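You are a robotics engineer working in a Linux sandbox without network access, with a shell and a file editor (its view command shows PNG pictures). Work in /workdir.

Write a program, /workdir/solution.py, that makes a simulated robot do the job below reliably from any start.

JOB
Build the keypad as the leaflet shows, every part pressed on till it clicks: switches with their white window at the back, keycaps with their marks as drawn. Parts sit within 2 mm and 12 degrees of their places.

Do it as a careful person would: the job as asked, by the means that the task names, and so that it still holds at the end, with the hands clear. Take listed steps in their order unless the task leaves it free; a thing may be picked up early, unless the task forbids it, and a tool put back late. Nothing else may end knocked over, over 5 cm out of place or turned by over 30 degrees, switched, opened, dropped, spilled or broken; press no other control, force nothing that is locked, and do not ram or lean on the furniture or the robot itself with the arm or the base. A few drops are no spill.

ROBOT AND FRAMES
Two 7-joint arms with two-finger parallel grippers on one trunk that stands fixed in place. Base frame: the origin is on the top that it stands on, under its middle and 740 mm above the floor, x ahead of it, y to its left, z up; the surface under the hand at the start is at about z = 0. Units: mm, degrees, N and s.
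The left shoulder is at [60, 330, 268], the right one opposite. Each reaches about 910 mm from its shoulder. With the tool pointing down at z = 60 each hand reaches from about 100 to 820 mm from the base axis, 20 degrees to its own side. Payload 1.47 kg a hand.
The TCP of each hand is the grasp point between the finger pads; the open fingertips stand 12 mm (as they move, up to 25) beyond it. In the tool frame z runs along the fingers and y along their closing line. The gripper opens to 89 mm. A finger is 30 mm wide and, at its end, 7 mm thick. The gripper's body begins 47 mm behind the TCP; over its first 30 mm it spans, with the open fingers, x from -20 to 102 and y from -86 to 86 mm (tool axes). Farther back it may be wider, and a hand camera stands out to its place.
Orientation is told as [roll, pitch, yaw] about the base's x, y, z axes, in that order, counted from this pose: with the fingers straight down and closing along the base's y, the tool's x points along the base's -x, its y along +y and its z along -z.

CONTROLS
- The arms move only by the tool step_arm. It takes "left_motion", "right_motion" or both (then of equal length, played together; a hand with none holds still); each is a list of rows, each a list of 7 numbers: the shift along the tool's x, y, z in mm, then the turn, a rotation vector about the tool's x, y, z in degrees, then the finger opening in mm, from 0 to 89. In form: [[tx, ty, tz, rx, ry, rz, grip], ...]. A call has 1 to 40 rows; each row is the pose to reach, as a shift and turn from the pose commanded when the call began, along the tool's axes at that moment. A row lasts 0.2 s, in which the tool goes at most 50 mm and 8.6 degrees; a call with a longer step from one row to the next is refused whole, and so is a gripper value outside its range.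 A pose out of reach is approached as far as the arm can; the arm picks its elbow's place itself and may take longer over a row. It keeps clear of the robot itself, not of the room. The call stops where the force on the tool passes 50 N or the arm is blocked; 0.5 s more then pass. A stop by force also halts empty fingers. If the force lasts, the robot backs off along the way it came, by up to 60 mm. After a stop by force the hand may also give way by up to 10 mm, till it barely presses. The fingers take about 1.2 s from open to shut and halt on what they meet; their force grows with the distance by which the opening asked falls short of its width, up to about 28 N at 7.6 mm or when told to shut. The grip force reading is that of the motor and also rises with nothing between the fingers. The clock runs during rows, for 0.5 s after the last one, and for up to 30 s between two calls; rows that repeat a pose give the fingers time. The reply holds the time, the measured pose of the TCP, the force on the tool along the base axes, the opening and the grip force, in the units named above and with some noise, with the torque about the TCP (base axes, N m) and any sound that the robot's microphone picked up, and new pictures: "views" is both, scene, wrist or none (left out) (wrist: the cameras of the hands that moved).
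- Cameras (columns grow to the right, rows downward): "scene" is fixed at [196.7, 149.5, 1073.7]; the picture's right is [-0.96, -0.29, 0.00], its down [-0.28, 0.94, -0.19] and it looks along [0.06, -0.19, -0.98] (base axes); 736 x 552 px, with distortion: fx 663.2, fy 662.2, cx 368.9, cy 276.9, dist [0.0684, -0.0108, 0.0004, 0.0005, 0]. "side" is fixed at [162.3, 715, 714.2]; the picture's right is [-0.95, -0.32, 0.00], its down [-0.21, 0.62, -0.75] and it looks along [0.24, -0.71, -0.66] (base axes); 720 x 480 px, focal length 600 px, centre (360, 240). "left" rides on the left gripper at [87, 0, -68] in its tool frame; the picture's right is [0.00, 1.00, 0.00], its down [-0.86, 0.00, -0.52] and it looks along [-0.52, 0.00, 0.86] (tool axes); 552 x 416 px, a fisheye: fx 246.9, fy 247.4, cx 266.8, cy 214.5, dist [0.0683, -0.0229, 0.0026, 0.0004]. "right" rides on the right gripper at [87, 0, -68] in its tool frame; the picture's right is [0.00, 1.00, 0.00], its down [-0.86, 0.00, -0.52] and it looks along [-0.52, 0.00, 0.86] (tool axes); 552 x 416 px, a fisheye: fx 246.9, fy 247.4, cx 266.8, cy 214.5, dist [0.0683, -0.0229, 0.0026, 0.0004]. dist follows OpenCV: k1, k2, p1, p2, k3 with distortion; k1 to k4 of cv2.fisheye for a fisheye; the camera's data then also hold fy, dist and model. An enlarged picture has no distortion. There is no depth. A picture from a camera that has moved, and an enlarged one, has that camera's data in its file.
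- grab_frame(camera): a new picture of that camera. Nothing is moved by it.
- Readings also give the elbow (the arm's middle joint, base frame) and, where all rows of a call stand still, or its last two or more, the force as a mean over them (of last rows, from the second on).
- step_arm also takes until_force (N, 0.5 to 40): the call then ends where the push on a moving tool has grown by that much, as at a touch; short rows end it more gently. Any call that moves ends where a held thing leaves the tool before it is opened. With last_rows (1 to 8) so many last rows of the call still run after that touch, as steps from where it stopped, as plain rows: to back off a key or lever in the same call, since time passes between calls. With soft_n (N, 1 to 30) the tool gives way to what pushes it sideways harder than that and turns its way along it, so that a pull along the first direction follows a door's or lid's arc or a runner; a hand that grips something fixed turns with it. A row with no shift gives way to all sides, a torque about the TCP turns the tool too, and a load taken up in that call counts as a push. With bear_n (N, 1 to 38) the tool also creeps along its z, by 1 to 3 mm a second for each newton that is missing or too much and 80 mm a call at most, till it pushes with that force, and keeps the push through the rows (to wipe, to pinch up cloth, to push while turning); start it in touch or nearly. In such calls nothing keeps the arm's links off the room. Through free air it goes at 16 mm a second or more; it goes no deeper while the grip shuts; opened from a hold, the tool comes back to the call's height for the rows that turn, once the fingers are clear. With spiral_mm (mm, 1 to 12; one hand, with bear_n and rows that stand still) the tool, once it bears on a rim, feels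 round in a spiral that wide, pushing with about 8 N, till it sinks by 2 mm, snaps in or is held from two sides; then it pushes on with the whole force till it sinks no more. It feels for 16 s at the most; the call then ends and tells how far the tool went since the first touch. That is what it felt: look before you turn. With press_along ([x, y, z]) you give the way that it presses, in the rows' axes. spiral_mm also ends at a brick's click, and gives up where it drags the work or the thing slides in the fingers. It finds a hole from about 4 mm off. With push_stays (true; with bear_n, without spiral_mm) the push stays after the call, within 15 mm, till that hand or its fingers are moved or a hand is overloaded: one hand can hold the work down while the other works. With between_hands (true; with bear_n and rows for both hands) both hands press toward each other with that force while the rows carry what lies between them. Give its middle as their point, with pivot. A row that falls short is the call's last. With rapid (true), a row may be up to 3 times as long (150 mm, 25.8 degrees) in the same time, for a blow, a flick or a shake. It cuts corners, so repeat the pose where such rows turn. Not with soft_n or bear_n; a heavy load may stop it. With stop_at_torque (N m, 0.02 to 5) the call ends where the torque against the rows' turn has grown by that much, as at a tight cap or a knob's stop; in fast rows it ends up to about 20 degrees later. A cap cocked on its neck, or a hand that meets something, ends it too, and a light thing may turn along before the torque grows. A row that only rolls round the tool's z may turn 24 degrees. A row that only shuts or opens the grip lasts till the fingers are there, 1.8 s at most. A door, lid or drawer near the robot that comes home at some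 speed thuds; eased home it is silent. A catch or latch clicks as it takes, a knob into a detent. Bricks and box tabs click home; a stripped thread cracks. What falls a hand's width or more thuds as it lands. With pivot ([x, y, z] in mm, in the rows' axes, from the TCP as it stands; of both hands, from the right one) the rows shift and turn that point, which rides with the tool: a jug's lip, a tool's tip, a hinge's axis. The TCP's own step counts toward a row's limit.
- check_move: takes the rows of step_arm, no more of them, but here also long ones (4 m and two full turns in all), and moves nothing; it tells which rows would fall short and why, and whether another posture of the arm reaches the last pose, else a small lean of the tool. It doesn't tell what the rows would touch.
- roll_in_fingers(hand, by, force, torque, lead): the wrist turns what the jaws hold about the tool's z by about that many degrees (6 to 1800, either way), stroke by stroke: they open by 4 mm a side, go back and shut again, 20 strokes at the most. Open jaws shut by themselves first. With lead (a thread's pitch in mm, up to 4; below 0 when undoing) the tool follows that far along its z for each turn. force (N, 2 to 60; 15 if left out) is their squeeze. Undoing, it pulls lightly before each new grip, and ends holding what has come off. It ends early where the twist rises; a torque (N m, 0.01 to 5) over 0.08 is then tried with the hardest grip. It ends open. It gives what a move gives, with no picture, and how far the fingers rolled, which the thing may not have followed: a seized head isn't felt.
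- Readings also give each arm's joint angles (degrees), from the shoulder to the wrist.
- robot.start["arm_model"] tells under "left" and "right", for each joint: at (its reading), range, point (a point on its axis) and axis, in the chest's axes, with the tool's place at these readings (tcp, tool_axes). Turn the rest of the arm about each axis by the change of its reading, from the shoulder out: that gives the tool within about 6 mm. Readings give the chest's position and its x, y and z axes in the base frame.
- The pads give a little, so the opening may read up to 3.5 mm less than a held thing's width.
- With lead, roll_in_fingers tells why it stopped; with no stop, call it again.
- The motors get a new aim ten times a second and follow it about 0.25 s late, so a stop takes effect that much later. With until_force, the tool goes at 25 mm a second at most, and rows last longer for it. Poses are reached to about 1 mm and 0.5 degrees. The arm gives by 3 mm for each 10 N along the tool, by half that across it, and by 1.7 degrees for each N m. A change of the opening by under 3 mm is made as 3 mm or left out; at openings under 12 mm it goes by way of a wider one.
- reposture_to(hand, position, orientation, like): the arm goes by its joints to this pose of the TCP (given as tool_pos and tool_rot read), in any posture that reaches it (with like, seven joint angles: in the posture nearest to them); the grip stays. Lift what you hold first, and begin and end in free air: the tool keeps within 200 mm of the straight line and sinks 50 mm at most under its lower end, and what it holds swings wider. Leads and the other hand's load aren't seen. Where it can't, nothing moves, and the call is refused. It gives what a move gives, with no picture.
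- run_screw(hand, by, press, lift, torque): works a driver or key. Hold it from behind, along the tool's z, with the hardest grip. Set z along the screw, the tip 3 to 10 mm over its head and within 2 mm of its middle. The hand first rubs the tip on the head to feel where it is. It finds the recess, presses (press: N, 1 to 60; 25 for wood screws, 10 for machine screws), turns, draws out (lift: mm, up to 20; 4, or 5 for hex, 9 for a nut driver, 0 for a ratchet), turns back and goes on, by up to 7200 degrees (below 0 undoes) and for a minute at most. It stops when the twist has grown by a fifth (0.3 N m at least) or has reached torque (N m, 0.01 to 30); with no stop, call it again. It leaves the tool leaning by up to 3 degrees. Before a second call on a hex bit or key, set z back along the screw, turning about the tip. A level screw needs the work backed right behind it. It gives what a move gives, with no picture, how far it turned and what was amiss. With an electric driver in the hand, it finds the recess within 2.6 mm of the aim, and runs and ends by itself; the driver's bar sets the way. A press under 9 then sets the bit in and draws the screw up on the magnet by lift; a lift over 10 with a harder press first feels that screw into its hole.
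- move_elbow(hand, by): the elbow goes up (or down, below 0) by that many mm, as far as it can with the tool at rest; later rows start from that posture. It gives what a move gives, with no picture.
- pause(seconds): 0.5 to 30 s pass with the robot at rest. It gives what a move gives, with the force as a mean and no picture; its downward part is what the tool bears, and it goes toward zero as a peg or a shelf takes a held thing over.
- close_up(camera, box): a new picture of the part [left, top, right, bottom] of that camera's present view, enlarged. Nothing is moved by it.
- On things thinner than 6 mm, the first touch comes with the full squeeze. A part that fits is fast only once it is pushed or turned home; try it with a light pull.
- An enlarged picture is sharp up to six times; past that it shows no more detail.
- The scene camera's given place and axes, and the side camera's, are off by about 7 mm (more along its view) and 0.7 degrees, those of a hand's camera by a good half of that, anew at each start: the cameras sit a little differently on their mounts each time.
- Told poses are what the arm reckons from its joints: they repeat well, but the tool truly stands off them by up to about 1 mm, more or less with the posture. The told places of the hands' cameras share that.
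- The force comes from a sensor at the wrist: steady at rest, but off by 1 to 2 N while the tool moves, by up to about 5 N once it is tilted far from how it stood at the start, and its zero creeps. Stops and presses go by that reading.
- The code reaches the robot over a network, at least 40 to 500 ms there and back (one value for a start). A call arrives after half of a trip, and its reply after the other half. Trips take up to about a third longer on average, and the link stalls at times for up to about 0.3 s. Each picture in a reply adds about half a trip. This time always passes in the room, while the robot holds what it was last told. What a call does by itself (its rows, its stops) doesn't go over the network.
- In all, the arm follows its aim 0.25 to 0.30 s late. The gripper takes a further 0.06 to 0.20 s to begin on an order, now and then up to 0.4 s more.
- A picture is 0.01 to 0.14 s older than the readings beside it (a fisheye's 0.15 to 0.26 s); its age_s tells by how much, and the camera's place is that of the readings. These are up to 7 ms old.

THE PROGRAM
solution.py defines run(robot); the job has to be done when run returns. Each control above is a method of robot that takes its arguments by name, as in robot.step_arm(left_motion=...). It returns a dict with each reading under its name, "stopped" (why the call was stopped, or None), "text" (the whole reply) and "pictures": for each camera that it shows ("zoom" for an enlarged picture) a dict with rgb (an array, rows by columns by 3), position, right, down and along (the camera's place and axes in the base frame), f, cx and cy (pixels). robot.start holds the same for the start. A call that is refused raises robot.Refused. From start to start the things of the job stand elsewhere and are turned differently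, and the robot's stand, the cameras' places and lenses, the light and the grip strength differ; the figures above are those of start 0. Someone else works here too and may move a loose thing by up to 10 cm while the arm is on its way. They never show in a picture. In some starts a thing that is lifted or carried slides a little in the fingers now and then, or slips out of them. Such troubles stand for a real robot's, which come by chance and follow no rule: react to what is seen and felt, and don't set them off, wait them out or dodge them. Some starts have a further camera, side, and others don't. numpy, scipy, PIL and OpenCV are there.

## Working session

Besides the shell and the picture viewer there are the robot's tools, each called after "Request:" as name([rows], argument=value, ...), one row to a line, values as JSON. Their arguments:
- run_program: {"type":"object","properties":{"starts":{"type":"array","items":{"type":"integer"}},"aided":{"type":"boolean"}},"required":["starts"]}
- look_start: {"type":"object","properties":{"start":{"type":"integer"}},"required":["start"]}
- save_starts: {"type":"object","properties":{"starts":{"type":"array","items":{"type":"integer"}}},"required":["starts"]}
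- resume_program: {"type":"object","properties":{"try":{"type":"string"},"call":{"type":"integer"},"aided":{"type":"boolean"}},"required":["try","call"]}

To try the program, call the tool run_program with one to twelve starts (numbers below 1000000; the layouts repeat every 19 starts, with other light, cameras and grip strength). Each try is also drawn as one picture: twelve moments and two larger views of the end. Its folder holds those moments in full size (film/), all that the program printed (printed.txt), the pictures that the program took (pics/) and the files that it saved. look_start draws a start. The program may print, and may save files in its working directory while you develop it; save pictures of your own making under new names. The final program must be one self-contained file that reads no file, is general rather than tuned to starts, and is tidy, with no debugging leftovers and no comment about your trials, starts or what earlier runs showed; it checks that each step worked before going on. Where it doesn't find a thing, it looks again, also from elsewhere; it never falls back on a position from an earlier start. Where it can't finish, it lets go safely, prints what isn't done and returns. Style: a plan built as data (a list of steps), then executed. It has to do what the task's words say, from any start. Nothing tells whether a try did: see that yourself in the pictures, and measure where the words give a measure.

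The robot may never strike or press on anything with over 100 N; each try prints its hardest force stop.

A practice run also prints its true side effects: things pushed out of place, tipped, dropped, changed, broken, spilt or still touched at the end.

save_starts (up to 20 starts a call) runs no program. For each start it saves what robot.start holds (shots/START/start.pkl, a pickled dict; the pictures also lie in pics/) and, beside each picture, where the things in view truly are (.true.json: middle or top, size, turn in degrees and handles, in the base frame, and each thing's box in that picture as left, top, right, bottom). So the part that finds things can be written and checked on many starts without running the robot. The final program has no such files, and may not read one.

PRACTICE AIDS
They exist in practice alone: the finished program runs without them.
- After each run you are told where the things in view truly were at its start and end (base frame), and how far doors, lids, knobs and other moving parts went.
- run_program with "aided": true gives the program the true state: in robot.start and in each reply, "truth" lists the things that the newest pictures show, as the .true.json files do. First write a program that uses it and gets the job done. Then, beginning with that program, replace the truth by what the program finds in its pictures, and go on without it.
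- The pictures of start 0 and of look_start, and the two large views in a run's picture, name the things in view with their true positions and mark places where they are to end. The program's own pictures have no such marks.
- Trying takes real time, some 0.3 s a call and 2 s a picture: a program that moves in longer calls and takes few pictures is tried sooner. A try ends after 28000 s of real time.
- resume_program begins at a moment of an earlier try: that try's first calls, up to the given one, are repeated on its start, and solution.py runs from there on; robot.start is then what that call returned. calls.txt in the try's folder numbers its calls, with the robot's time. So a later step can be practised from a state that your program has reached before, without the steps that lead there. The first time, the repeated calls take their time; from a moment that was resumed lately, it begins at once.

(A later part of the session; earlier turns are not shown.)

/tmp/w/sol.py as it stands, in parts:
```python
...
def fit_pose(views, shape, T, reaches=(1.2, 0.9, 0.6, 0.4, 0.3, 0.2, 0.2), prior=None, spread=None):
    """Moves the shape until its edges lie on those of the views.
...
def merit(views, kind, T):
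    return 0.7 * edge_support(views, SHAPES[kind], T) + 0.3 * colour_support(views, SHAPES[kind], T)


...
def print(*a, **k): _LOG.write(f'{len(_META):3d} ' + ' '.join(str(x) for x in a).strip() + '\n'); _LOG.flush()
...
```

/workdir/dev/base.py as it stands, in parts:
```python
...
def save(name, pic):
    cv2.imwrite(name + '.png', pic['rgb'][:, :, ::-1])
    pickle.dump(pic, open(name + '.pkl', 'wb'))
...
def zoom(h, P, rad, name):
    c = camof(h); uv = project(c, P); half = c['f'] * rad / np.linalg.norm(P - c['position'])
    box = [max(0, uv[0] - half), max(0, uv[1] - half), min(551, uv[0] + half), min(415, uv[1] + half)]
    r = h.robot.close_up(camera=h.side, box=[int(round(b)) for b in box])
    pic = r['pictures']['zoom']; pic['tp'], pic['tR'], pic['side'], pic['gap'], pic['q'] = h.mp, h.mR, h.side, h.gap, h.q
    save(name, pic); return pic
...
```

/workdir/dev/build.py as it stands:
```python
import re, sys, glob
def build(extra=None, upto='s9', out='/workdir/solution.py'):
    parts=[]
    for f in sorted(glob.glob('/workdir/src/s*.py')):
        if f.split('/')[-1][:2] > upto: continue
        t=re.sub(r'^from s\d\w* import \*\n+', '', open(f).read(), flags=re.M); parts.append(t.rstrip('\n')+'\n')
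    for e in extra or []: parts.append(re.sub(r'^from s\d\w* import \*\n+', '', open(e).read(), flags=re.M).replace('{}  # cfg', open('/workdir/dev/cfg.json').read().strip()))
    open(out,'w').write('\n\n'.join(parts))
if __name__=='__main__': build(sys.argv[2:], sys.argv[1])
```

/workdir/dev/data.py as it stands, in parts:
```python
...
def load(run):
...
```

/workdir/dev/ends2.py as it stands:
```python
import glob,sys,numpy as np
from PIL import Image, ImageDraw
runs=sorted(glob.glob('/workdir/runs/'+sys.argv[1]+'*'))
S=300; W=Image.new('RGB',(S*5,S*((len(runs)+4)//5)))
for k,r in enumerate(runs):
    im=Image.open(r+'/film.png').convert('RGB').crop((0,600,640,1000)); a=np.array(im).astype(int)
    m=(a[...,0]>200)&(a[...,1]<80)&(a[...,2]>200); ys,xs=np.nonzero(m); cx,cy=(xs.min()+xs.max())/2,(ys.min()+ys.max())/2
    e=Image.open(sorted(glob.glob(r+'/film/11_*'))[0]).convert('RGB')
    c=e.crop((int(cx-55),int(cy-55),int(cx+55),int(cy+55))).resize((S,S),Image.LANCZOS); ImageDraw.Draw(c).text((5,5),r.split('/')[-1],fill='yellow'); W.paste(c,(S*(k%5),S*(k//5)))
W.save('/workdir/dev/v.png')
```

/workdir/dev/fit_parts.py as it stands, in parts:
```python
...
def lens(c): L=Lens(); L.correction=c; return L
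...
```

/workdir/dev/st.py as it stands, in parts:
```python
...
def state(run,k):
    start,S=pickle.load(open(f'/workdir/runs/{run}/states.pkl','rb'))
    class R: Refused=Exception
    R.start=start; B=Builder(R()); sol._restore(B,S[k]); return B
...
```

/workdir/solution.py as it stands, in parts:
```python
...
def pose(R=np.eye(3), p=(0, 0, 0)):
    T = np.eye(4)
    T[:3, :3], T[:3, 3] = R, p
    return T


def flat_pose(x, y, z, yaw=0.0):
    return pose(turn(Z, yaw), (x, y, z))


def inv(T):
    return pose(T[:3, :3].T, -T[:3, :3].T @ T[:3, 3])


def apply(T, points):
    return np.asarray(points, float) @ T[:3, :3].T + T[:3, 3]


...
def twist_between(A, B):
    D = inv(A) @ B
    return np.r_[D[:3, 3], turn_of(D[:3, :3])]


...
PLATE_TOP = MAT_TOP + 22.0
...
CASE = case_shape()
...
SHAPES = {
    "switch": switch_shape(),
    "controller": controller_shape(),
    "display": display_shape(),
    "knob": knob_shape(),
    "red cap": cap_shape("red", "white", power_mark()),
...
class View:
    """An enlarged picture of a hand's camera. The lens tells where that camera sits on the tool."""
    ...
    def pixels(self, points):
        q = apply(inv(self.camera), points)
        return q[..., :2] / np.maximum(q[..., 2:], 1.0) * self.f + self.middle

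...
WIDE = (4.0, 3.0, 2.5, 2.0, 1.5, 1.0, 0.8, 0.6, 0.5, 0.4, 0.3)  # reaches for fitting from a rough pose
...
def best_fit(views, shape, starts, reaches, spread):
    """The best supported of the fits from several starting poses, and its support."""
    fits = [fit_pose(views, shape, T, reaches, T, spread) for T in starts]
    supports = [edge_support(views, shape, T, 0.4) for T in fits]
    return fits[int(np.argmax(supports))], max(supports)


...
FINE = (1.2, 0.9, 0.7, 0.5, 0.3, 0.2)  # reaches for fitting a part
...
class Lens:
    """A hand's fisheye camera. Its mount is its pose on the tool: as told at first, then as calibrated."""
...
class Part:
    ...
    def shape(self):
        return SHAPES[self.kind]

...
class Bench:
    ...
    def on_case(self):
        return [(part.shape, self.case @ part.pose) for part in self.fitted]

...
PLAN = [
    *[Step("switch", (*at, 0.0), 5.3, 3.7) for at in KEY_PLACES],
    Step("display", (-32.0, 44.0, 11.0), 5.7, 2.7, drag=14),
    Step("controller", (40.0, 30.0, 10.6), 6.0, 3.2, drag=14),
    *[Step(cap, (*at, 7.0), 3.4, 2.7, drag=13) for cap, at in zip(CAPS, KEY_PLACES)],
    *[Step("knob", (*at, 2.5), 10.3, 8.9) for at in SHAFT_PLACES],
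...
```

Request:
run_program(starts=[154,158,160,164,165,166,167,168,169,170])

```text
start 154: the program ran to its end; ended at 1716 s after 1130 calls; force stops 0; side effects: none; picture: runs/055_start154/film.png
truly, at the start (base frame, mm): keypad case middle [381.0, -35.0, 26.0], turned -96.0 degrees; key switch middle [196.0, 238.0, 8.0], turned -144.0 degrees; key switch middle [188.0, 197.0, 9.0], turned 140.0 degrees; key switch middle [226.0, 167.0, 17.0], turned -74.0 degrees; key switch middle [327.0, 304.0, 17.0], turned -130.0 degrees; key switch middle [355.0, 215.0, 19.0], turned 0.0 degrees; key switch middle [371.0, 116.0, 17.0], turned -111.0 degrees; red keycap middle [340.0, -195.0, 13.0], turned -90.0 degrees; white keycap middle [298.0, -159.0, 13.0], turned 167.0 degrees; blue keycap middle [391.0, -294.0, 13.0], turned -163.0 degrees; yellow keycap middle [303.0, -229.0, 13.0], turned -163.0 degrees; grey keycap middle [373.0, -154.0, 13.0], turned -3.0 degrees; green keycap middle [257.0, -201.0, 13.0], turned -149.0 degrees; knurled knob middle [464.0, 131.0, 16.0], turned 46.0 degrees; knurled knob middle [460.0, -244.0, 16.0], turned -10.0 degrees; controller module middle [404.0, 323.0, 14.0], turned 24.0 degrees
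truly, at the end (base frame, mm): keypad case middle [380.0, -35.0, 26.0], turned -96.0 degrees; key switch middle [342.0, 2.0, 31.0], turned -96.0 degrees; key switch middle [344.0, 21.0, 31.0], turned -96.0 degrees; key switch middle [383.0, -22.0, 31.0], turned -96.0 degrees; key switch middle [340.0, -17.0, 31.0], turned -96.0 degrees; key switch middle [385.0, -3.0, 31.0], turned -96.0 degrees; key switch middle [387.0, 16.0, 31.0], turned -96.0 degrees; red keycap middle [387.0, 16.0, 42.0], turned -95.0 degrees; white keycap middle [385.0, -3.0, 42.0], turned -96.0 degrees; blue keycap middle [383.0, -22.0, 42.0], turned -96.0 degrees; yellow keycap middle [344.0, 21.0, 42.0], turned -96.0 degrees; grey keycap middle [342.0, 2.0, 42.0], turned -96.0 degrees; green keycap middle [340.0, -17.0, 42.0], turned -96.0 degrees; knurled knob middle [340.0, -85.0, 40.0], turned 47.0 degrees; knurled knob middle [344.0, -55.0, 40.0], turned 120.0 degrees; controller module middle [405.0, -78.0, 39.0], turned -95.0 degrees
The keypad is built.

start 158: the program ran to its end; ended at 1872 s after 1311 calls; force stops 0; side effects: none; picture: runs/055_start158/film.png
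truly, at the start (base frame, mm): keypad case middle [277.0, -18.0, 26.0], turned 49.0 degrees; key switch middle [180.0, 277.0, 17.0], turned 66.0 degrees; key switch middle [235.0, 215.0, 19.0], turned 0.0 degrees; key switch middle [222.0, 105.0, 17.0], turned -82.0 degrees; key switch middle [305.0, 265.0, 19.0], turned 0.0 degrees; key switch middle [354.0, 217.0, 16.0], turned -146.0 degrees; key switch middle [288.0, 130.0, 17.0], turned 114.0 degrees; red keycap middle [334.0, -163.0, 13.0], turned -120.0 degrees; white keycap middle [230.0, -140.0, 13.0], turned 0.0 degrees; blue keycap middle [384.0, -317.0, 10.0], turned -82.0 degrees; yellow keycap middle [235.0, -285.0, 13.0], turned -34.0 degrees; grey keycap middle [290.0, -140.0, 13.0], turned -90.0 degrees; green keycap middle [230.0, -195.0, 13.0], turned -90.0 degrees; knurled knob middle [442.0, 122.0, 16.0], turned -139.0 degrees; knurled knob middle [301.0, -281.0, 16.0], turned -140.0 degrees; controller module middle [433.0, 341.0, 11.0], turned 116.0 degrees
truly, at the end (base frame, mm): keypad case middle [276.0, -19.0, 26.0], turned 49.0 degrees; key switch middle [286.0, -70.0, 31.0], turned 49.0 degrees; key switch middle [266.0, -28.0, 31.0], turned 49.0 degrees; key switch middle [241.0, -57.0, 31.0], turned 48.0 degrees; key switch middle [254.0, -42.0, 31.0], turned 48.0 degrees; key switch middle [299.0, -56.0, 31.0], turned 49.0 degrees; key switch middle [274.0, -85.0, 31.0], turned 49.0 degrees; red keycap middle [241.0, -57.0, 42.0], turned 50.0 degrees; white keycap middle [254.0, -42.0, 42.0], turned 49.0 degrees; blue keycap middle [266.0, -28.0, 42.0], turned 49.0 degrees; yellow keycap middle [274.0, -85.0, 42.0], turned 49.0 degrees; grey keycap middle [286.0, -70.0,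 42.0], turned 49.0 degrees; green keycap middle [299.0, -56.0, 42.0], turned 49.0 degrees; knurled knob middle [338.0, -1.0, 40.0], turned -107.0 degrees; knurled knob middle [318.0, -24.0, 40.0], turned -156.0 degrees; controller module middle [281.0, 31.0, 39.0], turned 49.0 degrees
Trouble: the blue cap slipped out of the right hand.
Trouble: the blue cap slipped out of the right hand.
The keypad is built.

start 160: the program ran to its end; ended at 1685 s after 1115 calls; force stops 0; side effects: none; picture: runs/055_start160/film.png
truly, at the start (base frame, mm): keypad case middle [345.0, -31.0, 26.0], turned 101.0 degrees; key switch middle [183.0, 254.0, 8.0], turned -162.0 degrees; key switch middle [285.0, 165.0, 19.0], turned 0.0 degrees; key switch middle [219.0, 55.0, 17.0], turned 32.0 degrees; key switch middle [355.0, 215.0, 19.0], turned 0.0 degrees; key switch middle [355.0, 165.0, 19.0], turned 0.0 degrees; key switch middle [355.0, 115.0, 19.0], turned 0.0 degrees; red keycap middle [419.0, -248.0, 13.0], turned -179.0 degrees; white keycap middle [246.0, -207.0, 13.0], turned 50.0 degrees; blue keycap middle [349.0, -368.0, 10.0], turned -165.0 degrees; yellow keycap middle [255.0, -357.0, 13.0], turned -150.0 degrees; grey keycap middle [352.0, -164.0, 13.0], turned 93.0 degrees; green keycap middle [260.0, -257.0, 13.0], turned 28.0 degrees; knurled knob middle [503.0, -249.0, 16.0], turned 19.0 degrees; knurled knob middle [404.0, -297.0, 16.0], turned 19.0 degrees; controller module middle [484.0, 184.0, 15.0], turned 118.0 degrees
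truly, at the end (base frame, mm): keypad case middle [346.0, -32.0, 26.0], turned 100.0 degrees; key switch middle [388.0, -37.0, 31.0], turned 100.0 degrees; key switch middle [346.0, -45.0, 31.0], turned 100.0 degrees; key switch middle [353.0, -82.0, 31.0], turned 100.0 degrees; key switch middle [395.0, -74.0, 31.0], turned 100.0 degrees; key switch middle [392.0, -56.0, 31.0], turned 100.0 degrees; key switch middle [349.0, -63.0, 31.0], turned 100.0 degrees; red keycap middle [353.0, -82.0, 42.0], turned 101.0 degrees; white keycap middle [349.0, -63.0, 42.0], turned 101.0 degrees; blue keycap middle [346.0, -45.0, 42.0], turned 100.0 degrees; yellow keycap middle [395.0, -74.0, 42.0], turned 101.0 degrees; grey keycap middle [392.0, -56.0, 42.0], turned 100.0 degrees; green keycap middle [388.0, -37.0, 42.0], turned 101.0 degrees; knurled knob middle [369.0, 28.0, 40.0], turned 49.0 degrees; knurled knob middle [375.0, -2.0, 40.0], turned 23.0 degrees; controller module middle [309.0, 3.0, 39.0], turned 100.0 degrees
Trouble: the fingers didn't shut on the red cap as they should.
The keypad is built.

start 164: the program ran to its end; ended at 1911 s after 1222 calls; force stops 0; side effects: none; picture: runs/055_start164/film.png
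truly, at the start (base frame, mm): keypad case middle [380.0, 27.0, 26.0], turned 99.0 degrees; key switch middle [277.0, 368.0, 8.0], turned -179.0 degrees; key switch middle [285.0, 215.0, 19.0], turned 0.0 degrees; key switch middle [247.0, 140.0, 17.0], turned -56.0 degrees; key switch middle [409.0, 232.0, 17.0], turned 11.0 degrees; key switch middle [355.0, 215.0, 19.0], turned 0.0 degrees; key switch middle [391.0, 168.0, 17.0], turned 87.0 degrees; red keycap middle [340.0, -195.0, 13.0], turned -90.0 degrees; white keycap middle [298.0, -129.0, 13.0], turned 54.0 degrees; blue keycap middle [335.0, -277.0, 13.0], turned -70.0 degrees; yellow keycap middle [196.0, -268.0, 8.0], turned -73.0 degrees; grey keycap middle [340.0, -140.0, 13.0], turned -90.0 degrees; green keycap middle [254.0, -204.0, 13.0], turned 1.0 degrees; knurled knob middle [387.0, -130.0, 16.0], turned -115.0 degrees; knurled knob middle [388.0, -281.0, 16.0], turned -71.0 degrees; controller module middle [326.0, 330.0, 14.0], turned -64.0 degrees
truly, at the end (base frame, mm): keypad case middle [377.0, 27.0, 26.0], turned 101.0 degrees; key switch middle [420.0, 22.0, 31.0], turned 101.0 degrees; key switch middle [378.0, 14.0, 31.0], turned 101.0 degrees; key switch middle [424.0, 3.0, 31.0], turned 101.0 degrees; key switch middle [385.0, -23.0, 31.0], turned 100.0 degrees; key switch middle [381.0, -5.0, 31.0], turned 100.0 degrees; key switch middle [427.0, -16.0, 31.0], turned 101.0 degrees; red keycap middle [385.0, -23.0, 42.0], turned 101.0 degrees; white keycap middle [381.0, -5.0, 42.0], turned 101.0 degrees; blue keycap middle [378.0, 14.0, 42.0], turned -79.0 degrees; yellow keycap middle [427.0, -16.0, 42.0], turned 101.0 degrees; grey keycap middle [424.0, 3.0, 42.0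], turned 100.0 degrees; green keycap middle [420.0, 22.0, 42.0], turned 101.0 degrees; knurled knob middle [406.0, 57.0, 40.0], turned -63.0 degrees; knurled knob middle [401.0, 86.0, 40.0], turned -59.0 degrees; controller module middle [340.0, 61.0, 39.0], turned 101.0 degrees
Trouble: the controller isn't home.
Trouble: the fingers didn't shut on the grey cap as they should.
The keypad is built.

start 165: the program ran to its end; ended at 1744 s after 1253 calls; force stops 0; side effects: none; picture: runs/055_start165/film.png
truly, at the start (base frame, mm): keypad case middle [316.0, -57.0, 26.0], turned -76.0 degrees; key switch middle [284.0, 255.0, 17.0], turned 144.0 degrees; key switch middle [285.0, 165.0, 19.0], turned 0.0 degrees; key switch middle [285.0, 115.0, 19.0], turned 0.0 degrees; key switch middle [462.0, 265.0, 17.0], turned -62.0 degrees; key switch middle [355.0, 165.0, 19.0], turned 0.0 degrees; key switch middle [355.0, 115.0, 19.0], turned 0.0 degrees; red keycap middle [340.0, -245.0, 13.0], turned -90.0 degrees; white keycap middle [250.0, -178.0, 13.0], turned 146.0 degrees; blue keycap middle [336.0, -355.0, 13.0], turned -23.0 degrees; yellow keycap middle [251.0, -337.0, 13.0], turned -85.0 degrees; grey keycap middle [397.0, -195.0, 13.0], turned 73.0 degrees; green keycap middle [202.0, -243.0, 10.0], turned 26.0 degrees; knurled knob middle [450.0, 56.0, 16.0], turned 90.0 degrees; knurled knob middle [500.0, -325.0, 16.0], turned -10.0 degrees; controller module middle [413.0, 285.0, 13.0], turned 78.0 degrees
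truly, at the end (base frame, mm): keypad case middle [317.0, -56.0, 26.0], turned -76.0 degrees; key switch middle [274.0, -53.0, 31.0], turned -76.0 degrees; key switch middle [311.0, -24.0, 31.0], turned -76.0 degrees; key switch middle [316.0, -43.0, 31.0], turned -75.0 degrees; key switch middle [306.0, -6.0, 31.0], turned -76.0 degrees; key switch middle [265.0, -16.0, 31.0], turned -76.0 degrees; key switch middle [269.0, -35.0, 31.0], turned -76.0 degrees; red keycap middle [306.0, -6.0, 42.0], turned -76.0 degrees; white keycap middle [311.0, -24.0, 42.0], turned -76.0 degrees; blue keycap middle [316.0, -43.0, 42.0], turned 104.0 degrees; yellow keycap middle [265.0, -16.0, 42.0], turned -76.0 degrees; grey keycap middle [269.0, -35.0, 42.0], turned -76.0 degrees; green keycap middle [274.0, -53.0, 42.0], turned -76.0 degrees; knurled knob middle [290.0, -87.0, 40.0], turned -34.0 degrees; knurled knob middle [297.0, -117.0, 40.0], turned -43.0 degrees; controller module middle [356.0, -88.0, 39.0], turned -76.0 degrees
Trouble: the switch slipped out of the left hand.
Trouble: the red cap slipped out of the left hand.
The keypad is built.

start 166: the program ran to its end; ended at 1910 s after 1252 calls; force stops 0; side effects: none; picture: runs/055_start166/film.png
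truly, at the start (base frame, mm): keypad case middle [385.0, 30.0, 26.0], turned 18.0 degrees; key switch middle [217.0, 273.0, 17.0], turned -155.0 degrees; key switch middle [275.0, 191.0, 19.0], turned 0.0 degrees; key switch middle [223.0, 59.0, 17.0], turned -17.0 degrees; key switch middle [345.0, 242.0, 19.0], turned 0.0 degrees; key switch middle [345.0, 192.0, 19.0], turned 0.0 degrees; key switch middle [346.0, 142.0, 19.0], turned 0.0 degrees; red keycap middle [397.0, -202.0, 13.0], turned -135.0 degrees; white keycap middle [235.0, -92.0, 13.0], turned 96.0 degrees; blue keycap middle [366.0, -283.0, 13.0], turned 152.0 degrees; yellow keycap middle [274.0, -274.0, 13.0], turned -180.0 degrees; grey keycap middle [333.0, -163.0, 13.0], turned -90.0 degrees; green keycap middle [273.0, -219.0, 13.0], turned -90.0 degrees; knurled knob middle [496.0, -84.0, 16.0], turned -69.0 degrees; knurled knob middle [448.0, -301.0, 16.0], turned -15.0 degrees; controller module middle [445.0, 314.0, 12.0], turned 42.0 degrees
truly, at the end (base frame, mm): keypad case middle [385.0, 30.0, 26.0], turned 19.0 degrees; key switch middle [386.0, -13.0, 31.0], turned 19.0 degrees; key switch middle [368.0, -19.0, 31.0], turned 18.0 degrees; key switch middle [336.0, 16.0, 31.0], turned 18.0 degrees; key switch middle [372.0, 28.0, 31.0], turned 18.0 degrees; key switch middle [354.0, 22.0, 31.0], turned 18.0 degrees; key switch middle [350.0, -25.0, 31.0], turned 18.0 degrees; red keycap middle [336.0, 16.0, 42.0], turned 19.0 degrees; white keycap middle [354.0, 22.0, 42.0], turned 18.0 degrees; blue keycap middle [372.0, 28.0, 42.0], turned 19.0 degrees; yellow keycap middle [350.0, -25.0, 42.0], turned 19.0 degrees; grey keycap middle [368.0, -19.0, 42.0], turned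 18.0 degrees; green keycap middle [386.0, -13.0, 42.0], turned 19.0 degrees; knurled knob middle [418.0, 5.0, 40.0], turned 74.0 degrees; knurled knob middle [447.0, 15.0, 40.0], turned 93.0 degrees; controller module middle [414.0, 72.0, 39.0], turned 18.0 degrees
Trouble: the controller isn't as it was.
Trouble: the grey cap isn't as it was.
The keypad is built.

start 167: the program ran to its end; ended at 1742 s after 1163 calls; force stops 0; side effects: none; picture: runs/055_start167/film.png
truly, at the start (base frame, mm): keypad case middle [412.0, -132.0, 26.0], turned -81.0 degrees; key switch middle [246.0, 204.0, 17.0], turned -64.0 degrees; key switch middle [285.0, 115.0, 19.0], turned 0.0 degrees; key switch middle [194.0, 54.0, 9.0], turned -19.0 degrees; key switch middle [407.0, 156.0, 17.0], turned 87.0 degrees; key switch middle [355.0, 115.0, 19.0], turned 0.0 degrees; key switch middle [380.0, 23.0, 17.0], turned 99.0 degrees; red keycap middle [340.0, -295.0, 13.0], turned -90.0 degrees; white keycap middle [171.0, -200.0, 5.0], turned -11.0 degrees; blue keycap middle [311.0, -393.0, 13.0], turned 120.0 degrees; yellow keycap middle [252.0, -374.0, 13.0], turned -85.0 degrees; grey keycap middle [340.0, -240.0, 13.0], turned -90.0 degrees; green keycap middle [203.0, -313.0, 10.0], turned 11.0 degrees; knurled knob middle [504.0, 2.0, 16.0], turned -15.0 degrees; knurled knob middle [472.0, -370.0, 16.0], turned -121.0 degrees; controller module middle [466.0, 227.0, 14.0], turned -111.0 degrees
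truly, at the end (base frame, mm): keypad case middle [413.0, -132.0, 26.0], turned -81.0 degrees; key switch middle [367.0, -107.0, 31.0], turned -81.0 degrees; key switch middle [410.0, -100.0, 31.0], turned -80.0 degrees; key switch middle [364.0, -88.0, 31.0], turned -81.0 degrees; key switch middle [370.0, -126.0, 31.0], turned -80.0 degrees; key switch middle [413.0, -119.0, 31.0], turned -81.0 degrees; key switch middle [407.0, -81.0, 31.0], turned -81.0 degrees; red keycap middle [407.0, -81.0, 42.0], turned -81.0 degrees; white keycap middle [410.0, -100.0, 42.0], turned -81.0 degrees; blue keycap middle [413.0, -119.0, 42.0], turned -80.0 degrees; yellow keycap middle [364.0, -88.0, 42.0], turned -80.0 degrees; grey keycap middle [367.0, -107.0, 42.0], turned -81.0 degrees; green keycap middle [370.0, -126.0, 42.0], turned -81.0 degrees; knurled knob middle [383.0, -161.0, 40.0], turned -8.0 degrees; knurled knob middle [388.0, -191.0, 40.0], turned -42.0 degrees; controller module middle [449.0, -168.0, 39.0], turned -81.0 degrees
A view is left out: the right arm finds no clear way to [ 142. -268.  148.].
Trouble: the switch isn't as it was.
The keypad is built.

start 168: the program ran to its end; ended at 2372 s after 1511 calls; force stops 0; side effects: none; picture: runs/055_start168/film.png
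truly, at the start (base frame, mm): keypad case middle [374.0, -63.0, 26.0], turned 44.0 degrees; key switch middle [186.0, 243.0, 9.0], turned -11.0 degrees; key switch middle [285.0, 165.0, 19.0], turned 0.0 degrees; key switch middle [244.0, 127.0, 17.0], turned -153.0 degrees; key switch middle [357.0, 276.0, 17.0], turned -5.0 degrees; key switch middle [397.0, 165.0, 16.0], turned 29.0 degrees; key switch middle [385.0, 105.0, 17.0], turned -89.0 degrees; red keycap middle [340.0, -245.0, 13.0], turned -90.0 degrees; white keycap middle [239.0, -183.0, 13.0], turned 101.0 degrees; blue keycap middle [335.0, -322.0, 13.0], turned -60.0 degrees; yellow keycap middle [189.0, -300.0, 5.0], turned 32.0 degrees; grey keycap middle [340.0, -190.0, 13.0], turned -90.0 degrees; green keycap middle [250.0, -267.0, 13.0], turned 95.0 degrees; knurled knob middle [469.0, -199.0, 16.0], turned 7.0 degrees; knurled knob middle [500.0, -309.0, 16.0], turned -23.0 degrees; controller module middle [468.0, 251.0, 14.0], turned -165.0 degrees
truly, at the end (base frame, mm): keypad case middle [376.0, -65.0, 26.0], turned 44.0 degrees; key switch middle [395.0, -103.0, 31.0], turned 44.0 degrees; key switch middle [365.0, -73.0, 31.0], turned 44.0 degrees; key switch middle [351.0, -86.0, 31.0], turned 44.0 degrees; key switch middle [338.0, -99.0, 31.0], turned 44.0 degrees; key switch middle [381.0, -117.0, 31.0], turned 44.0 degrees; key switch middle [368.0, -130.0, 31.0], turned 44.0 degrees; red keycap middle [338.0, -99.0, 42.0], turned 44.0 degrees; white keycap middle [351.0, -86.0, 42.0], turned 44.0 degrees; blue keycap middle [365.0, -73.0, 42.0], turned -136.0 degrees; yellow keycap middle [368.0, -130.0, 42.0], turned 44.0 degrees; grey keycap middle [381.0, -117.0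, 42.0], turned 44.0 degrees; green keycap middle [395.0, -103.0, 42.0], turned 44.0 degrees; knurled knob middle [416.0, -73.0, 40.0], turned 53.0 degrees; knurled knob middle [438.0, -52.0, 40.0], turned 115.0 degrees; controller module middle [384.0, -15.0, 40.0], turned 45.0 degrees
Trouble: the display isn't home.
Trouble: the display isn't home.
Trouble: the display isn't home.
Trouble: the fingers met something at the yellow cap.
The keypad is built.

start 169: the program ran to its end; ended at 1987 s after 1239 calls; force stops 1, the hardest at 50 N; side effects: none; picture: runs/055_start169/film.png
truly, at the start (base frame, mm): keypad case middle [358.0, -40.0, 26.0], turned -90.0 degrees; key switch middle [282.0, 214.0, 19.0], turned 0.0 degrees; key switch middle [221.0, 148.0, 17.0], turned -112.0 degrees; key switch middle [273.0, 78.0, 17.0], turned -95.0 degrees; key switch middle [385.0, 222.0, 17.0], turned 152.0 degrees; key switch middle [352.0, 165.0, 19.0], turned 0.0 degrees; key switch middle [407.0, 64.0, 17.0], turned 128.0 degrees; red keycap middle [343.0, -215.0, 13.0], turned -165.0 degrees; white keycap middle [260.0, -134.0, 13.0], turned 95.0 degrees; blue keycap middle [425.0, -276.0, 13.0], turned -47.0 degrees; yellow keycap middle [292.0, -326.0, 13.0], turned 143.0 degrees; grey keycap middle [359.0, -146.0, 13.0], turned 26.0 degrees; green keycap middle [254.0, -252.0, 13.0], turned -1.0 degrees; knurled knob middle [474.0, -157.0, 16.0], turned -9.0 degrees; knurled knob middle [430.0, -357.0, 16.0], turned 19.0 degrees; controller module middle [387.0, 268.0, 14.0], turned 46.0 degrees
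truly, at the end (base frame, mm): keypad case middle [358.0, -40.0, 26.0], turned -90.0 degrees; key switch middle [360.0, -28.0, 31.0], turned -90.0 degrees; key switch middle [360.0, 10.0, 31.0], turned -90.0 degrees; key switch middle [360.0, -9.0, 31.0], turned -91.0 degrees; key switch middle [317.0, -8.0, 31.0], turned -90.0 degrees; key switch middle [317.0, 11.0, 31.0], turned -90.0 degrees; key switch middle [317.0, -27.0, 31.0], turned -91.0 degrees; red keycap middle [360.0, 10.0, 42.0], turned -90.0 degrees; white keycap middle [360.0, -9.0, 42.0], turned -90.0 degrees; blue keycap middle [360.0, -28.0, 42.0], turned 90.0 degrees; yellow keycap middle [317.0, 11.0, 42.0], turned -90.0 degrees; grey keycap middle [317.0, -8.0, 42.0], turned -90.0 degrees; green keycap middle [317.0, -27.0, 42.0], turned -90.0 degrees; knurled knob middle [324.0, -64.0, 40.0], turned 45.0 degrees; knurled knob middle [324.0, -94.0, 40.0], turned -173.0 degrees; controller module middle [388.0, -81.0, 39.0], turned -90.0 degrees
Trouble: the switch isn't as it was.
Trouble: the display slipped out of the right hand.
The keypad is built.

start 170: the program ran to its end; ended at 2766 s after 1742 calls; force stops 0; side effects: none; picture: runs/055_start170/film.png
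truly, at the start (base frame, mm): keypad case middle [305.0, 94.0, 26.0], turned 176.0 degrees; key switch middle [250.0, 393.0, 17.0], turned -94.0 degrees; key switch middle [285.0, 316.0, 19.0], turned 0.0 degrees; key switch middle [250.0, 190.0, 17.0], turned 69.0 degrees; key switch middle [388.0, 376.0, 16.0], turned -49.0 degrees; key switch middle [404.0, 326.0, 17.0], turned -57.0 degrees; key switch middle [408.0, 225.0, 17.0], turned 132.0 degrees; red keycap middle [358.0, -79.0, 13.0], turned 61.0 degrees; white keycap middle [247.0, 1.0, 13.0], turned 110.0 degrees; blue keycap middle [358.0, -215.0, 11.0], turned 46.0 degrees; yellow keycap middle [283.0, -187.0, 13.0], turned 29.0 degrees; grey keycap middle [320.0, -60.0, 13.0], turned 149.0 degrees; green keycap middle [166.0, -125.0, 5.0], turned -134.0 degrees; knurled knob middle [472.0, 210.0, 16.0], turned 153.0 degrees; knurled knob middle [502.0, -116.0, 16.0], turned -130.0 degrees; controller module middle [490.0, 412.0, 14.0], turned -125.0 degrees
truly, at the end (base frame, mm): keypad case middle [309.0, 95.0, 26.0], turned 176.0 degrees; key switch middle [343.0, 134.0, 31.0], turned 176.0 degrees; key switch middle [362.0, 132.0, 31.0], turned 176.0 degrees; key switch middle [340.0, 91.0, 31.0], turned 176.0 degrees; key switch middle [324.0, 135.0, 31.0], turned 176.0 degrees; key switch middle [359.0, 90.0, 31.0], turned 175.0 degrees; key switch middle [321.0, 92.0, 31.0], turned 175.0 degrees; red keycap middle [359.0, 90.0, 42.0], turned 176.0 degrees; white keycap middle [340.0, 91.0, 42.0], turned 176.0 degrees; blue keycap middle [321.0, 92.0, 42.0], turned -4.0 degrees; yellow keycap middle [362.0, 132.0, 42.0], turned 176.0 degrees; grey keycap middle [343.0, 134.0, 42.0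], turned 176.0 degrees; green keycap middle [324.0, 135.0, 42.0], turned 176.0 degrees; knurled knob middle [287.0, 131.0, 40.0], turned 11.0 degrees; knurled knob middle [257.0, 133.0, 40.0], turned 36.0 degrees; controller module middle [266.0, 68.0, 39.0], turned 176.0 degrees
Trouble: the switch doesn't go in.
Trouble: the switch doesn't go in.
The keypad is built.
```

```bash
cd /workdir; python dev/ends2.py 055; cp dev/v.png dev/v1.png; grep -v "reposture_to$\|step_arm$\|close_up$" runs/055_start169/calls.txt | head; cat runs/055_start169/printed.txt; cmp solution.py bak/final_v3.py && echo v3; grep -v "reposture_to$\|step_arm$\|close_up$" runs/055_start168/calls.txt | head -5
```

```text
Trouble: the switch isn't as it was.
Trouble: the display slipped out of the right hand.
The keypad is built.
v3
```

View /workdir/dev/v1.png

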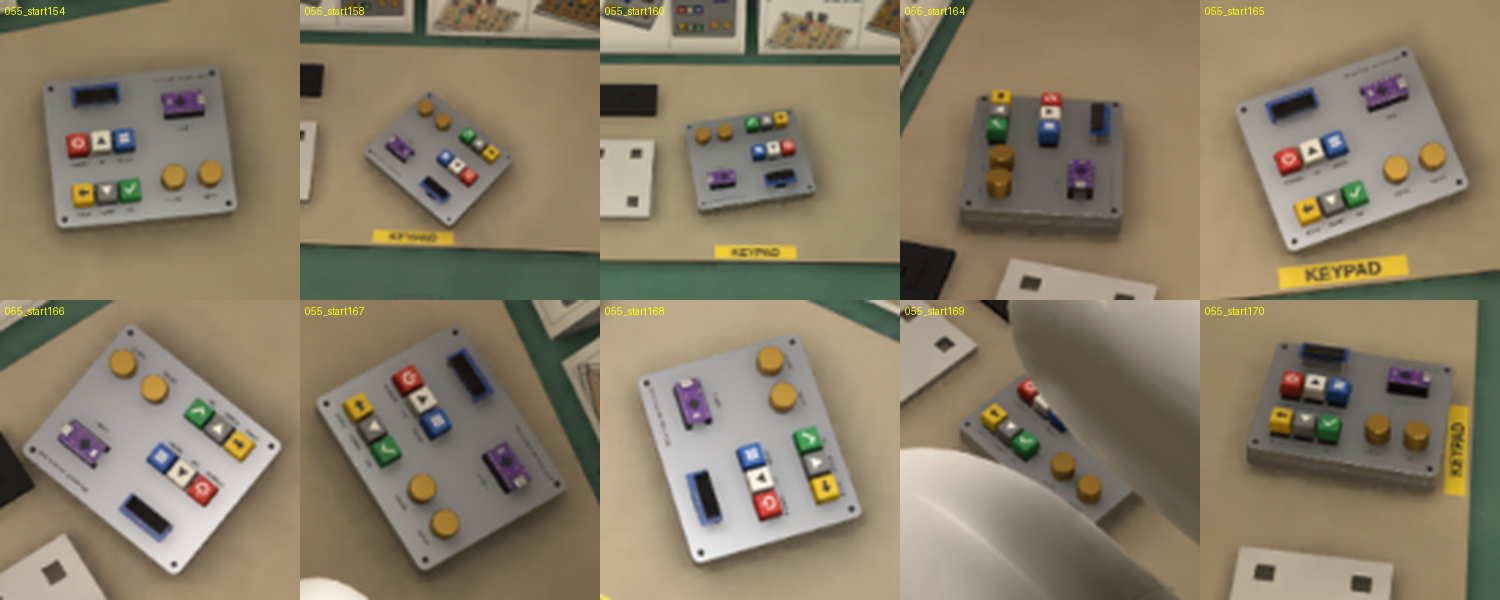

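View /workdir/runs/055_start169/film.png

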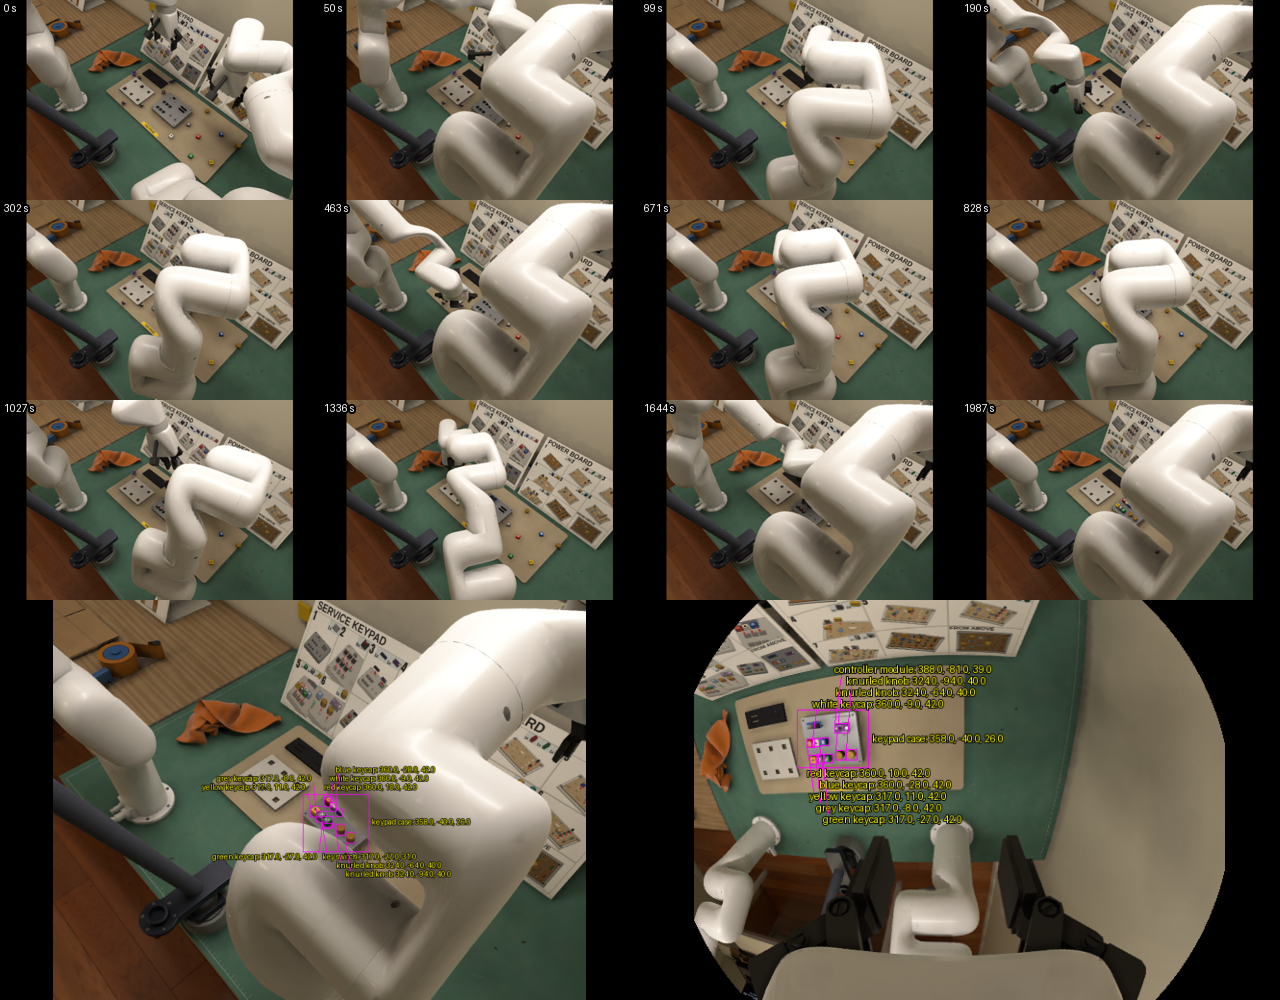

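```bash
cd /workdir; timeout 60 python - <<'E'
from PIL import Image, ImageDraw
import glob
W=Image.new('RGB',(1500,1000))
for r,run in enumerate(('055_start168','055_start169')):
    A=sorted(glob.glob(f'/workdir/runs/{run}/pics/*zoom.png'),key=lambda f:int(f.split('/')[-1].split('_')[0]))
    for i,f in enumerate((A[-13],A[-5],A[-1])):
        im=Image.open(f).convert('RGB').resize((500,500)); ImageDraw.Draw(im).text((5,5),run+' '+f.split('/')[-1],fill='yellow'); W.paste(im,(500*i,500*r))
W.save('/workdir/dev/v.png')
E
awk '{ $1="";$2="";$3=""; print }' runs/055_start169/calls.txt | sort | uniq -c
```

```text
    254    close_up
    263    reposture_to
    722    step_arm
```

View /workdir/dev/v.png

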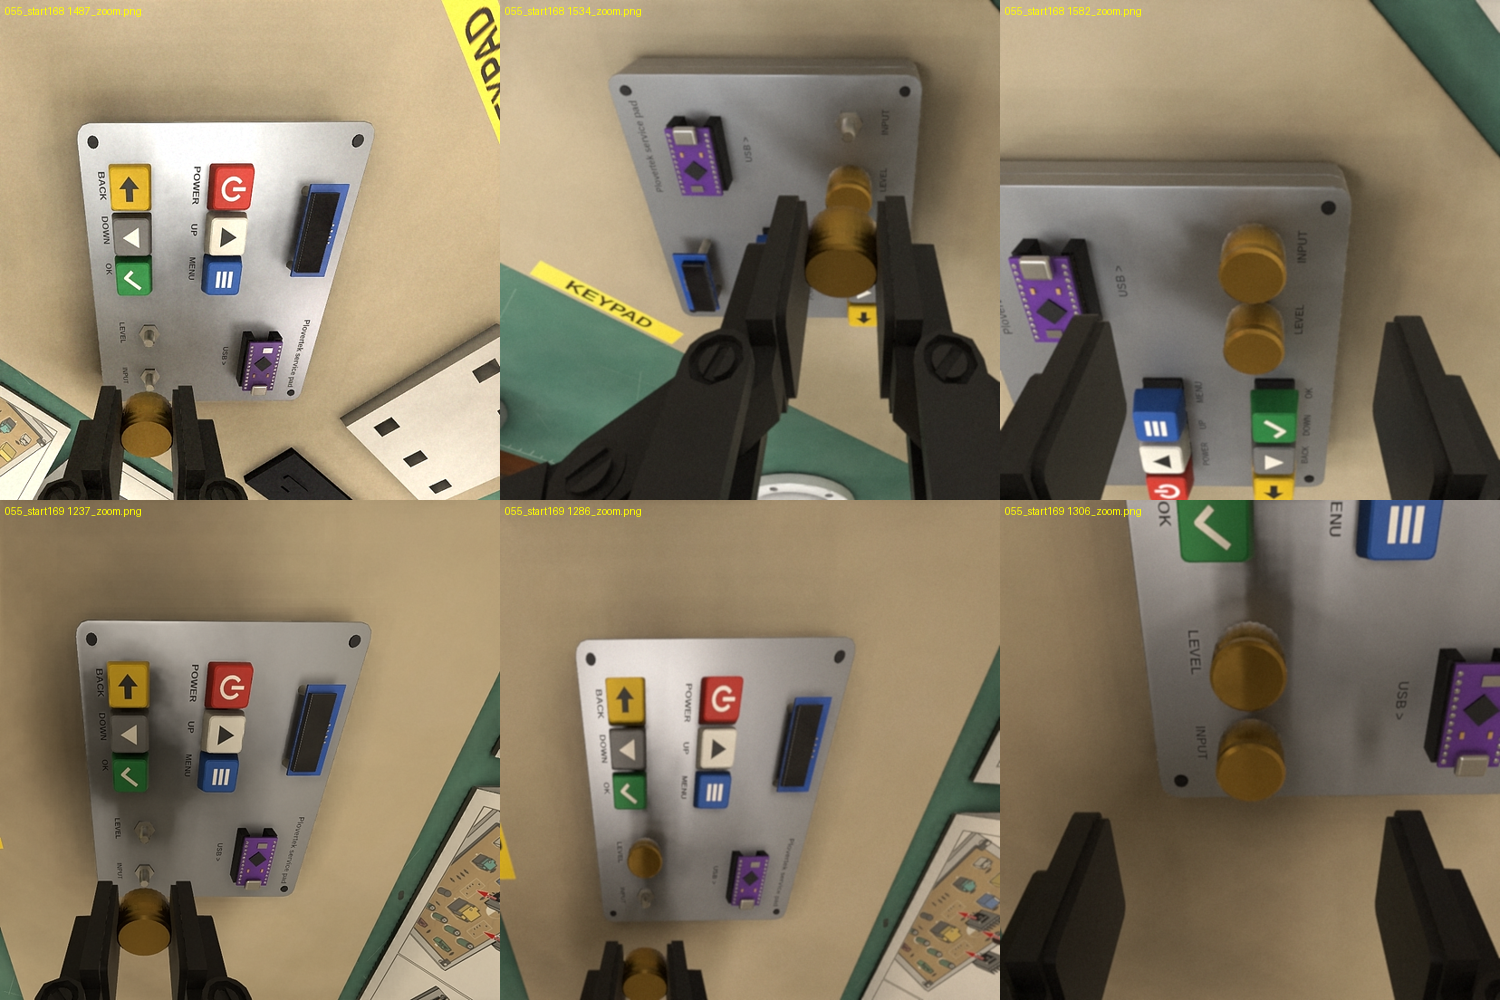

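```bash
cd /workdir/dev; cat > t_disp.py <<'E'
from st import *
import glob, json
ends={154:(380,-35,-96),158:(276,-19,49),160:(346,-32,100),164:(377,27,101),165:(317,-56,-76),166:(385,30,19),167:(413,-132,-81),168:(376,-65,44),169:(358,-40,-90),170:(309,95,176)}
B=state('041_start12',6); b=B.bench; mc=B.arms[0].lens.mat_colour
b.fitted=[Part(s.kind,pose(p=s.place)) for s in PLAN[:14]]; st=PLAN[6]
for n,(x,y,yaw) in ends.items():
    C=flat_pose(x,y,PLATE_TOP,yaw); b.case=C; seat=C@pose(p=st.place); V=[]
    A=sorted(glob.glob(f'/workdir/runs/055_start{n}/pics/*zoom.png'),key=lambda f:int(f.split('/')[-1].split('_')[0]))
    for f in A[::-1][:60]:
        j=json.load(open(f[:-3]+'json')); l=Lens.__new__(Lens); l.mount=np.eye(4); l.mat_colour=mc
        T=pose(Rotation.from_matrix(np.array([j['right'],j['down'],j['along']]).T).as_matrix(),j['position'])
        im=np.ascontiguousarray(cv2.imread(f)[...,::-1]); v=View(dict(rgb=im,f=j['f'],cx=j['cx'],cy=j['cy']),T,l,b.on_case()); px=v.pixels(apply(C,CASE.corners))
        if px.min()<0 or px.max()>im.shape[0] or np.ptp(px,axis=0).max()<0.4*im.shape[0] or len(V)>=6: continue
        starts=[C@pose(p=(a,c,0)) for a,c in itertools.product((0,-3,3),repeat=2)]
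        F,s=best_fit([v],CASE,starts,WIDE[4:]+(0.2,0.2),(9,9,5,1,1,3))
        if s>0.45: V.append(View(dict(rgb=im,f=j['f'],cx=j['cx'],cy=j['cy']),C@inv(F)@T,l))
    if not V: print(n,'no view'); continue
    T,s=best_fit(V,SHAPES['display'],[seat@pose(p=Z*z) for z in (0,2,4)],FINE,(3,3,4,8,8,8))
    print(n,len(V),twist_between(seat,T).round(1),round(s,2),flush=True)
E
export OMP_NUM_THREADS=1 OPENBLAS_NUM_THREADS=1; timeout 150 python t_disp.py; cmp ../solution.py ../bak/final_v3.py && echo "solution.py is the tested file"
```

```text
154 4 [ 0.3 -0.1  4.8  2.3 -0.3 -0. ] 0.43
158 5 [-0.4  0.  -0.2 -2.   0.3  0.4] 0.68
160 4 [-0.1  0.  -0.1 -3.1  0.1  0.5] 0.69
164 1 [ 0.3  0.5  0.1 -3.3 -0.3 -0.4] 0.78
165 6 [-0.3  0.1 -0.1 -2.8  0.1  0.2] 0.63
166 2 [-0.2  0.8 -0.6 -0.6  0.9  0.1] 0.4
167 6 [ 0.1 -0.2  0.3 -1.6  0.3  0. ] 0.75
168 1 [ 1.2  0.   4.6  0.3 -4.7 -0.2] 0.76
169 6 [ 0.1 -0.1 -0.1 -2.6  0.3  0.2] 0.78
170 6 [-0.3  0.  -0.  -0.9 -0.1  0.5] 0.6
solution.py is the tested file
```

```bash
cd /workdir/dev; cat > t_disp2.py <<'E'
from st import *
import glob, json
from PIL import Image, ImageDraw
ends={154:(380,-35,-96),168:(376,-65,44)}
B=state('041_start12',6); b=B.bench; mc=B.arms[0].lens.mat_colour
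b.fitted=[Part(s.kind,pose(p=s.place)) for s in PLAN[:14]]; st=PLAN[6]; D=SHAPES['display']
W=Image.new('RGB',(1500,1200))
for r,(n,(x,y,yaw)) in enumerate(ends.items()):
    C=flat_pose(x,y,PLATE_TOP,yaw); b.case=C; seat=C@pose(p=st.place); V=[]
    A=sorted(glob.glob(f'/workdir/runs/055_start{n}/pics/*zoom.png'),key=lambda f:int(f.split('/')[-1].split('_')[0]))
    for f in A[::-1][:95]:
        j=json.load(open(f[:-3]+'json')); l=Lens.__new__(Lens); l.mount=np.eye(4); l.mat_colour=mc
        T=pose(Rotation.from_matrix(np.array([j['right'],j['down'],j['along']]).T).as_matrix(),j['position'])
        im=np.ascontiguousarray(cv2.imread(f)[...,::-1]); pic=dict(rgb=im,f=j['f'],cx=j['cx'],cy=j['cy']); v=View(pic,T,l,b.on_case()); px=v.pixels(apply(seat,D.corners))
        if px.min()<10 or px.max()>im.shape[0]-10 or np.ptp(v.pixels(apply(C,CASE.corners)),axis=0).max()>1.6*im.shape[0] or len(V)>=10: continue
        F,s=best_fit([v],CASE,[C@pose(p=(a,c,0)) for a,c in itertools.product((0,-3,3),repeat=2)],WIDE[4:]+(0.2,0.2),(9,9,3,.5,.5,3))
        if s<0.4: continue
        v=View(pic,C@inv(F)@T,l); ms=[merit([v],'display',fit_pose([v],D,S,FINE,S,(.5,.5,.3,3,1,1))) for S in (seat,seat@pose(p=Z*2.3),seat@pose(p=Z*4.6))]
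        if max(ms)<0.5: continue
        print(n,f.split('/')[-1],round(s,2),np.round(ms,2),(inv(seat)@v.camera)[:3,3].round(),flush=True)
        m=v.pixels(seat[:3,3]); h=max(np.ptp(px,axis=0))*0.8; I=Image.fromarray(im).transform((300,300),Image.EXTENT,(m[0]-h,m[1]-h,m[0]+h,m[1]+h),Image.BICUBIC); d=ImageDraw.Draw(I)
        board=max(D.solids,key=lambda s:np.prod(np.ptp(s.corners,axis=0)[:2])); top=board.rings[int(board.rings[1][:,2].mean()>board.rings[0][:,2].mean())]
        for z,col in (0,'lime'),(4.6,'red'):
            for q in (v.pixels(apply(seat@pose(p=Z*z),top))+.5-m+h)*150/h: d.ellipse((q[0]-2,q[1]-2,q[0]+2,q[1]+2),fill=col)
        d.text((3,3),f"{n} {f.split('/')[-1]}",fill='yellow'); W.paste(I,(300*(len(V)%5),600*r+300*(len(V)//5))); V.append(v)
    T,s=best_fit(V,D,[seat@pose(p=Z*z) for z in (0,2,4)],FINE,(3,3,4,8,8,8)); print(n,'joint',len(V),twist_between(seat,T).round(1),round(s,2),flush=True)
W.save('/workdir/dev/v.png')
E
export OMP_NUM_THREADS=1 OPENBLAS_NUM_THREADS=1; timeout 150 python t_disp2.py
```

```text
154 1066_zoom.png 0.45 [0.7  0.68 0.48] [-62. -81. 148.]
154 973_zoom.png 0.43 [0.51 0.54 0.61] [111. -46. 124.]
154 960_zoom.png 0.5 [0.46 0.48 0.57] [112. -44.  99.]
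154 955_zoom.png 0.52 [0.47 0.6  0.68] [110. -45. 148.]
154 921_zoom.png 0.46 [0.52 0.52 0.61] [ 93. -46.  99.]
154 917_zoom.png 0.46 [0.45 0.42 0.64] [ 90. -47. 149.]
154 883_zoom.png 0.51 [0.49 0.6  0.81] [ 66. -49.  98.]
154 879_zoom.png 0.45 [0.43 0.57 0.53] [ 62. -46. 148.]
154 859_zoom.png 0.55 [0.74 0.74 0.65] [157. -13. 117.]
154 820_zoom.png 0.45 [0.51 0.52 0.52] [159. -14.  93.]
154 joint 10 [ 0.2 -0.2  4.7  1.1  0.6  0.7] 0.48
168 1338_zoom.png 0.47 [0.71 0.71 0.68] [-129.  -43.  306.]
168 1335_zoom.png 0.52 [0.57 0.56 0.37] [ -30. -131.  312.]
168 1318_zoom.png 0.74 [0.7  0.72 0.76] [ 94.  -3. 306.]
168 joint 3 [ 0.1 -0.2  0.1 -0.9  0.3 -0.2] 0.6
```

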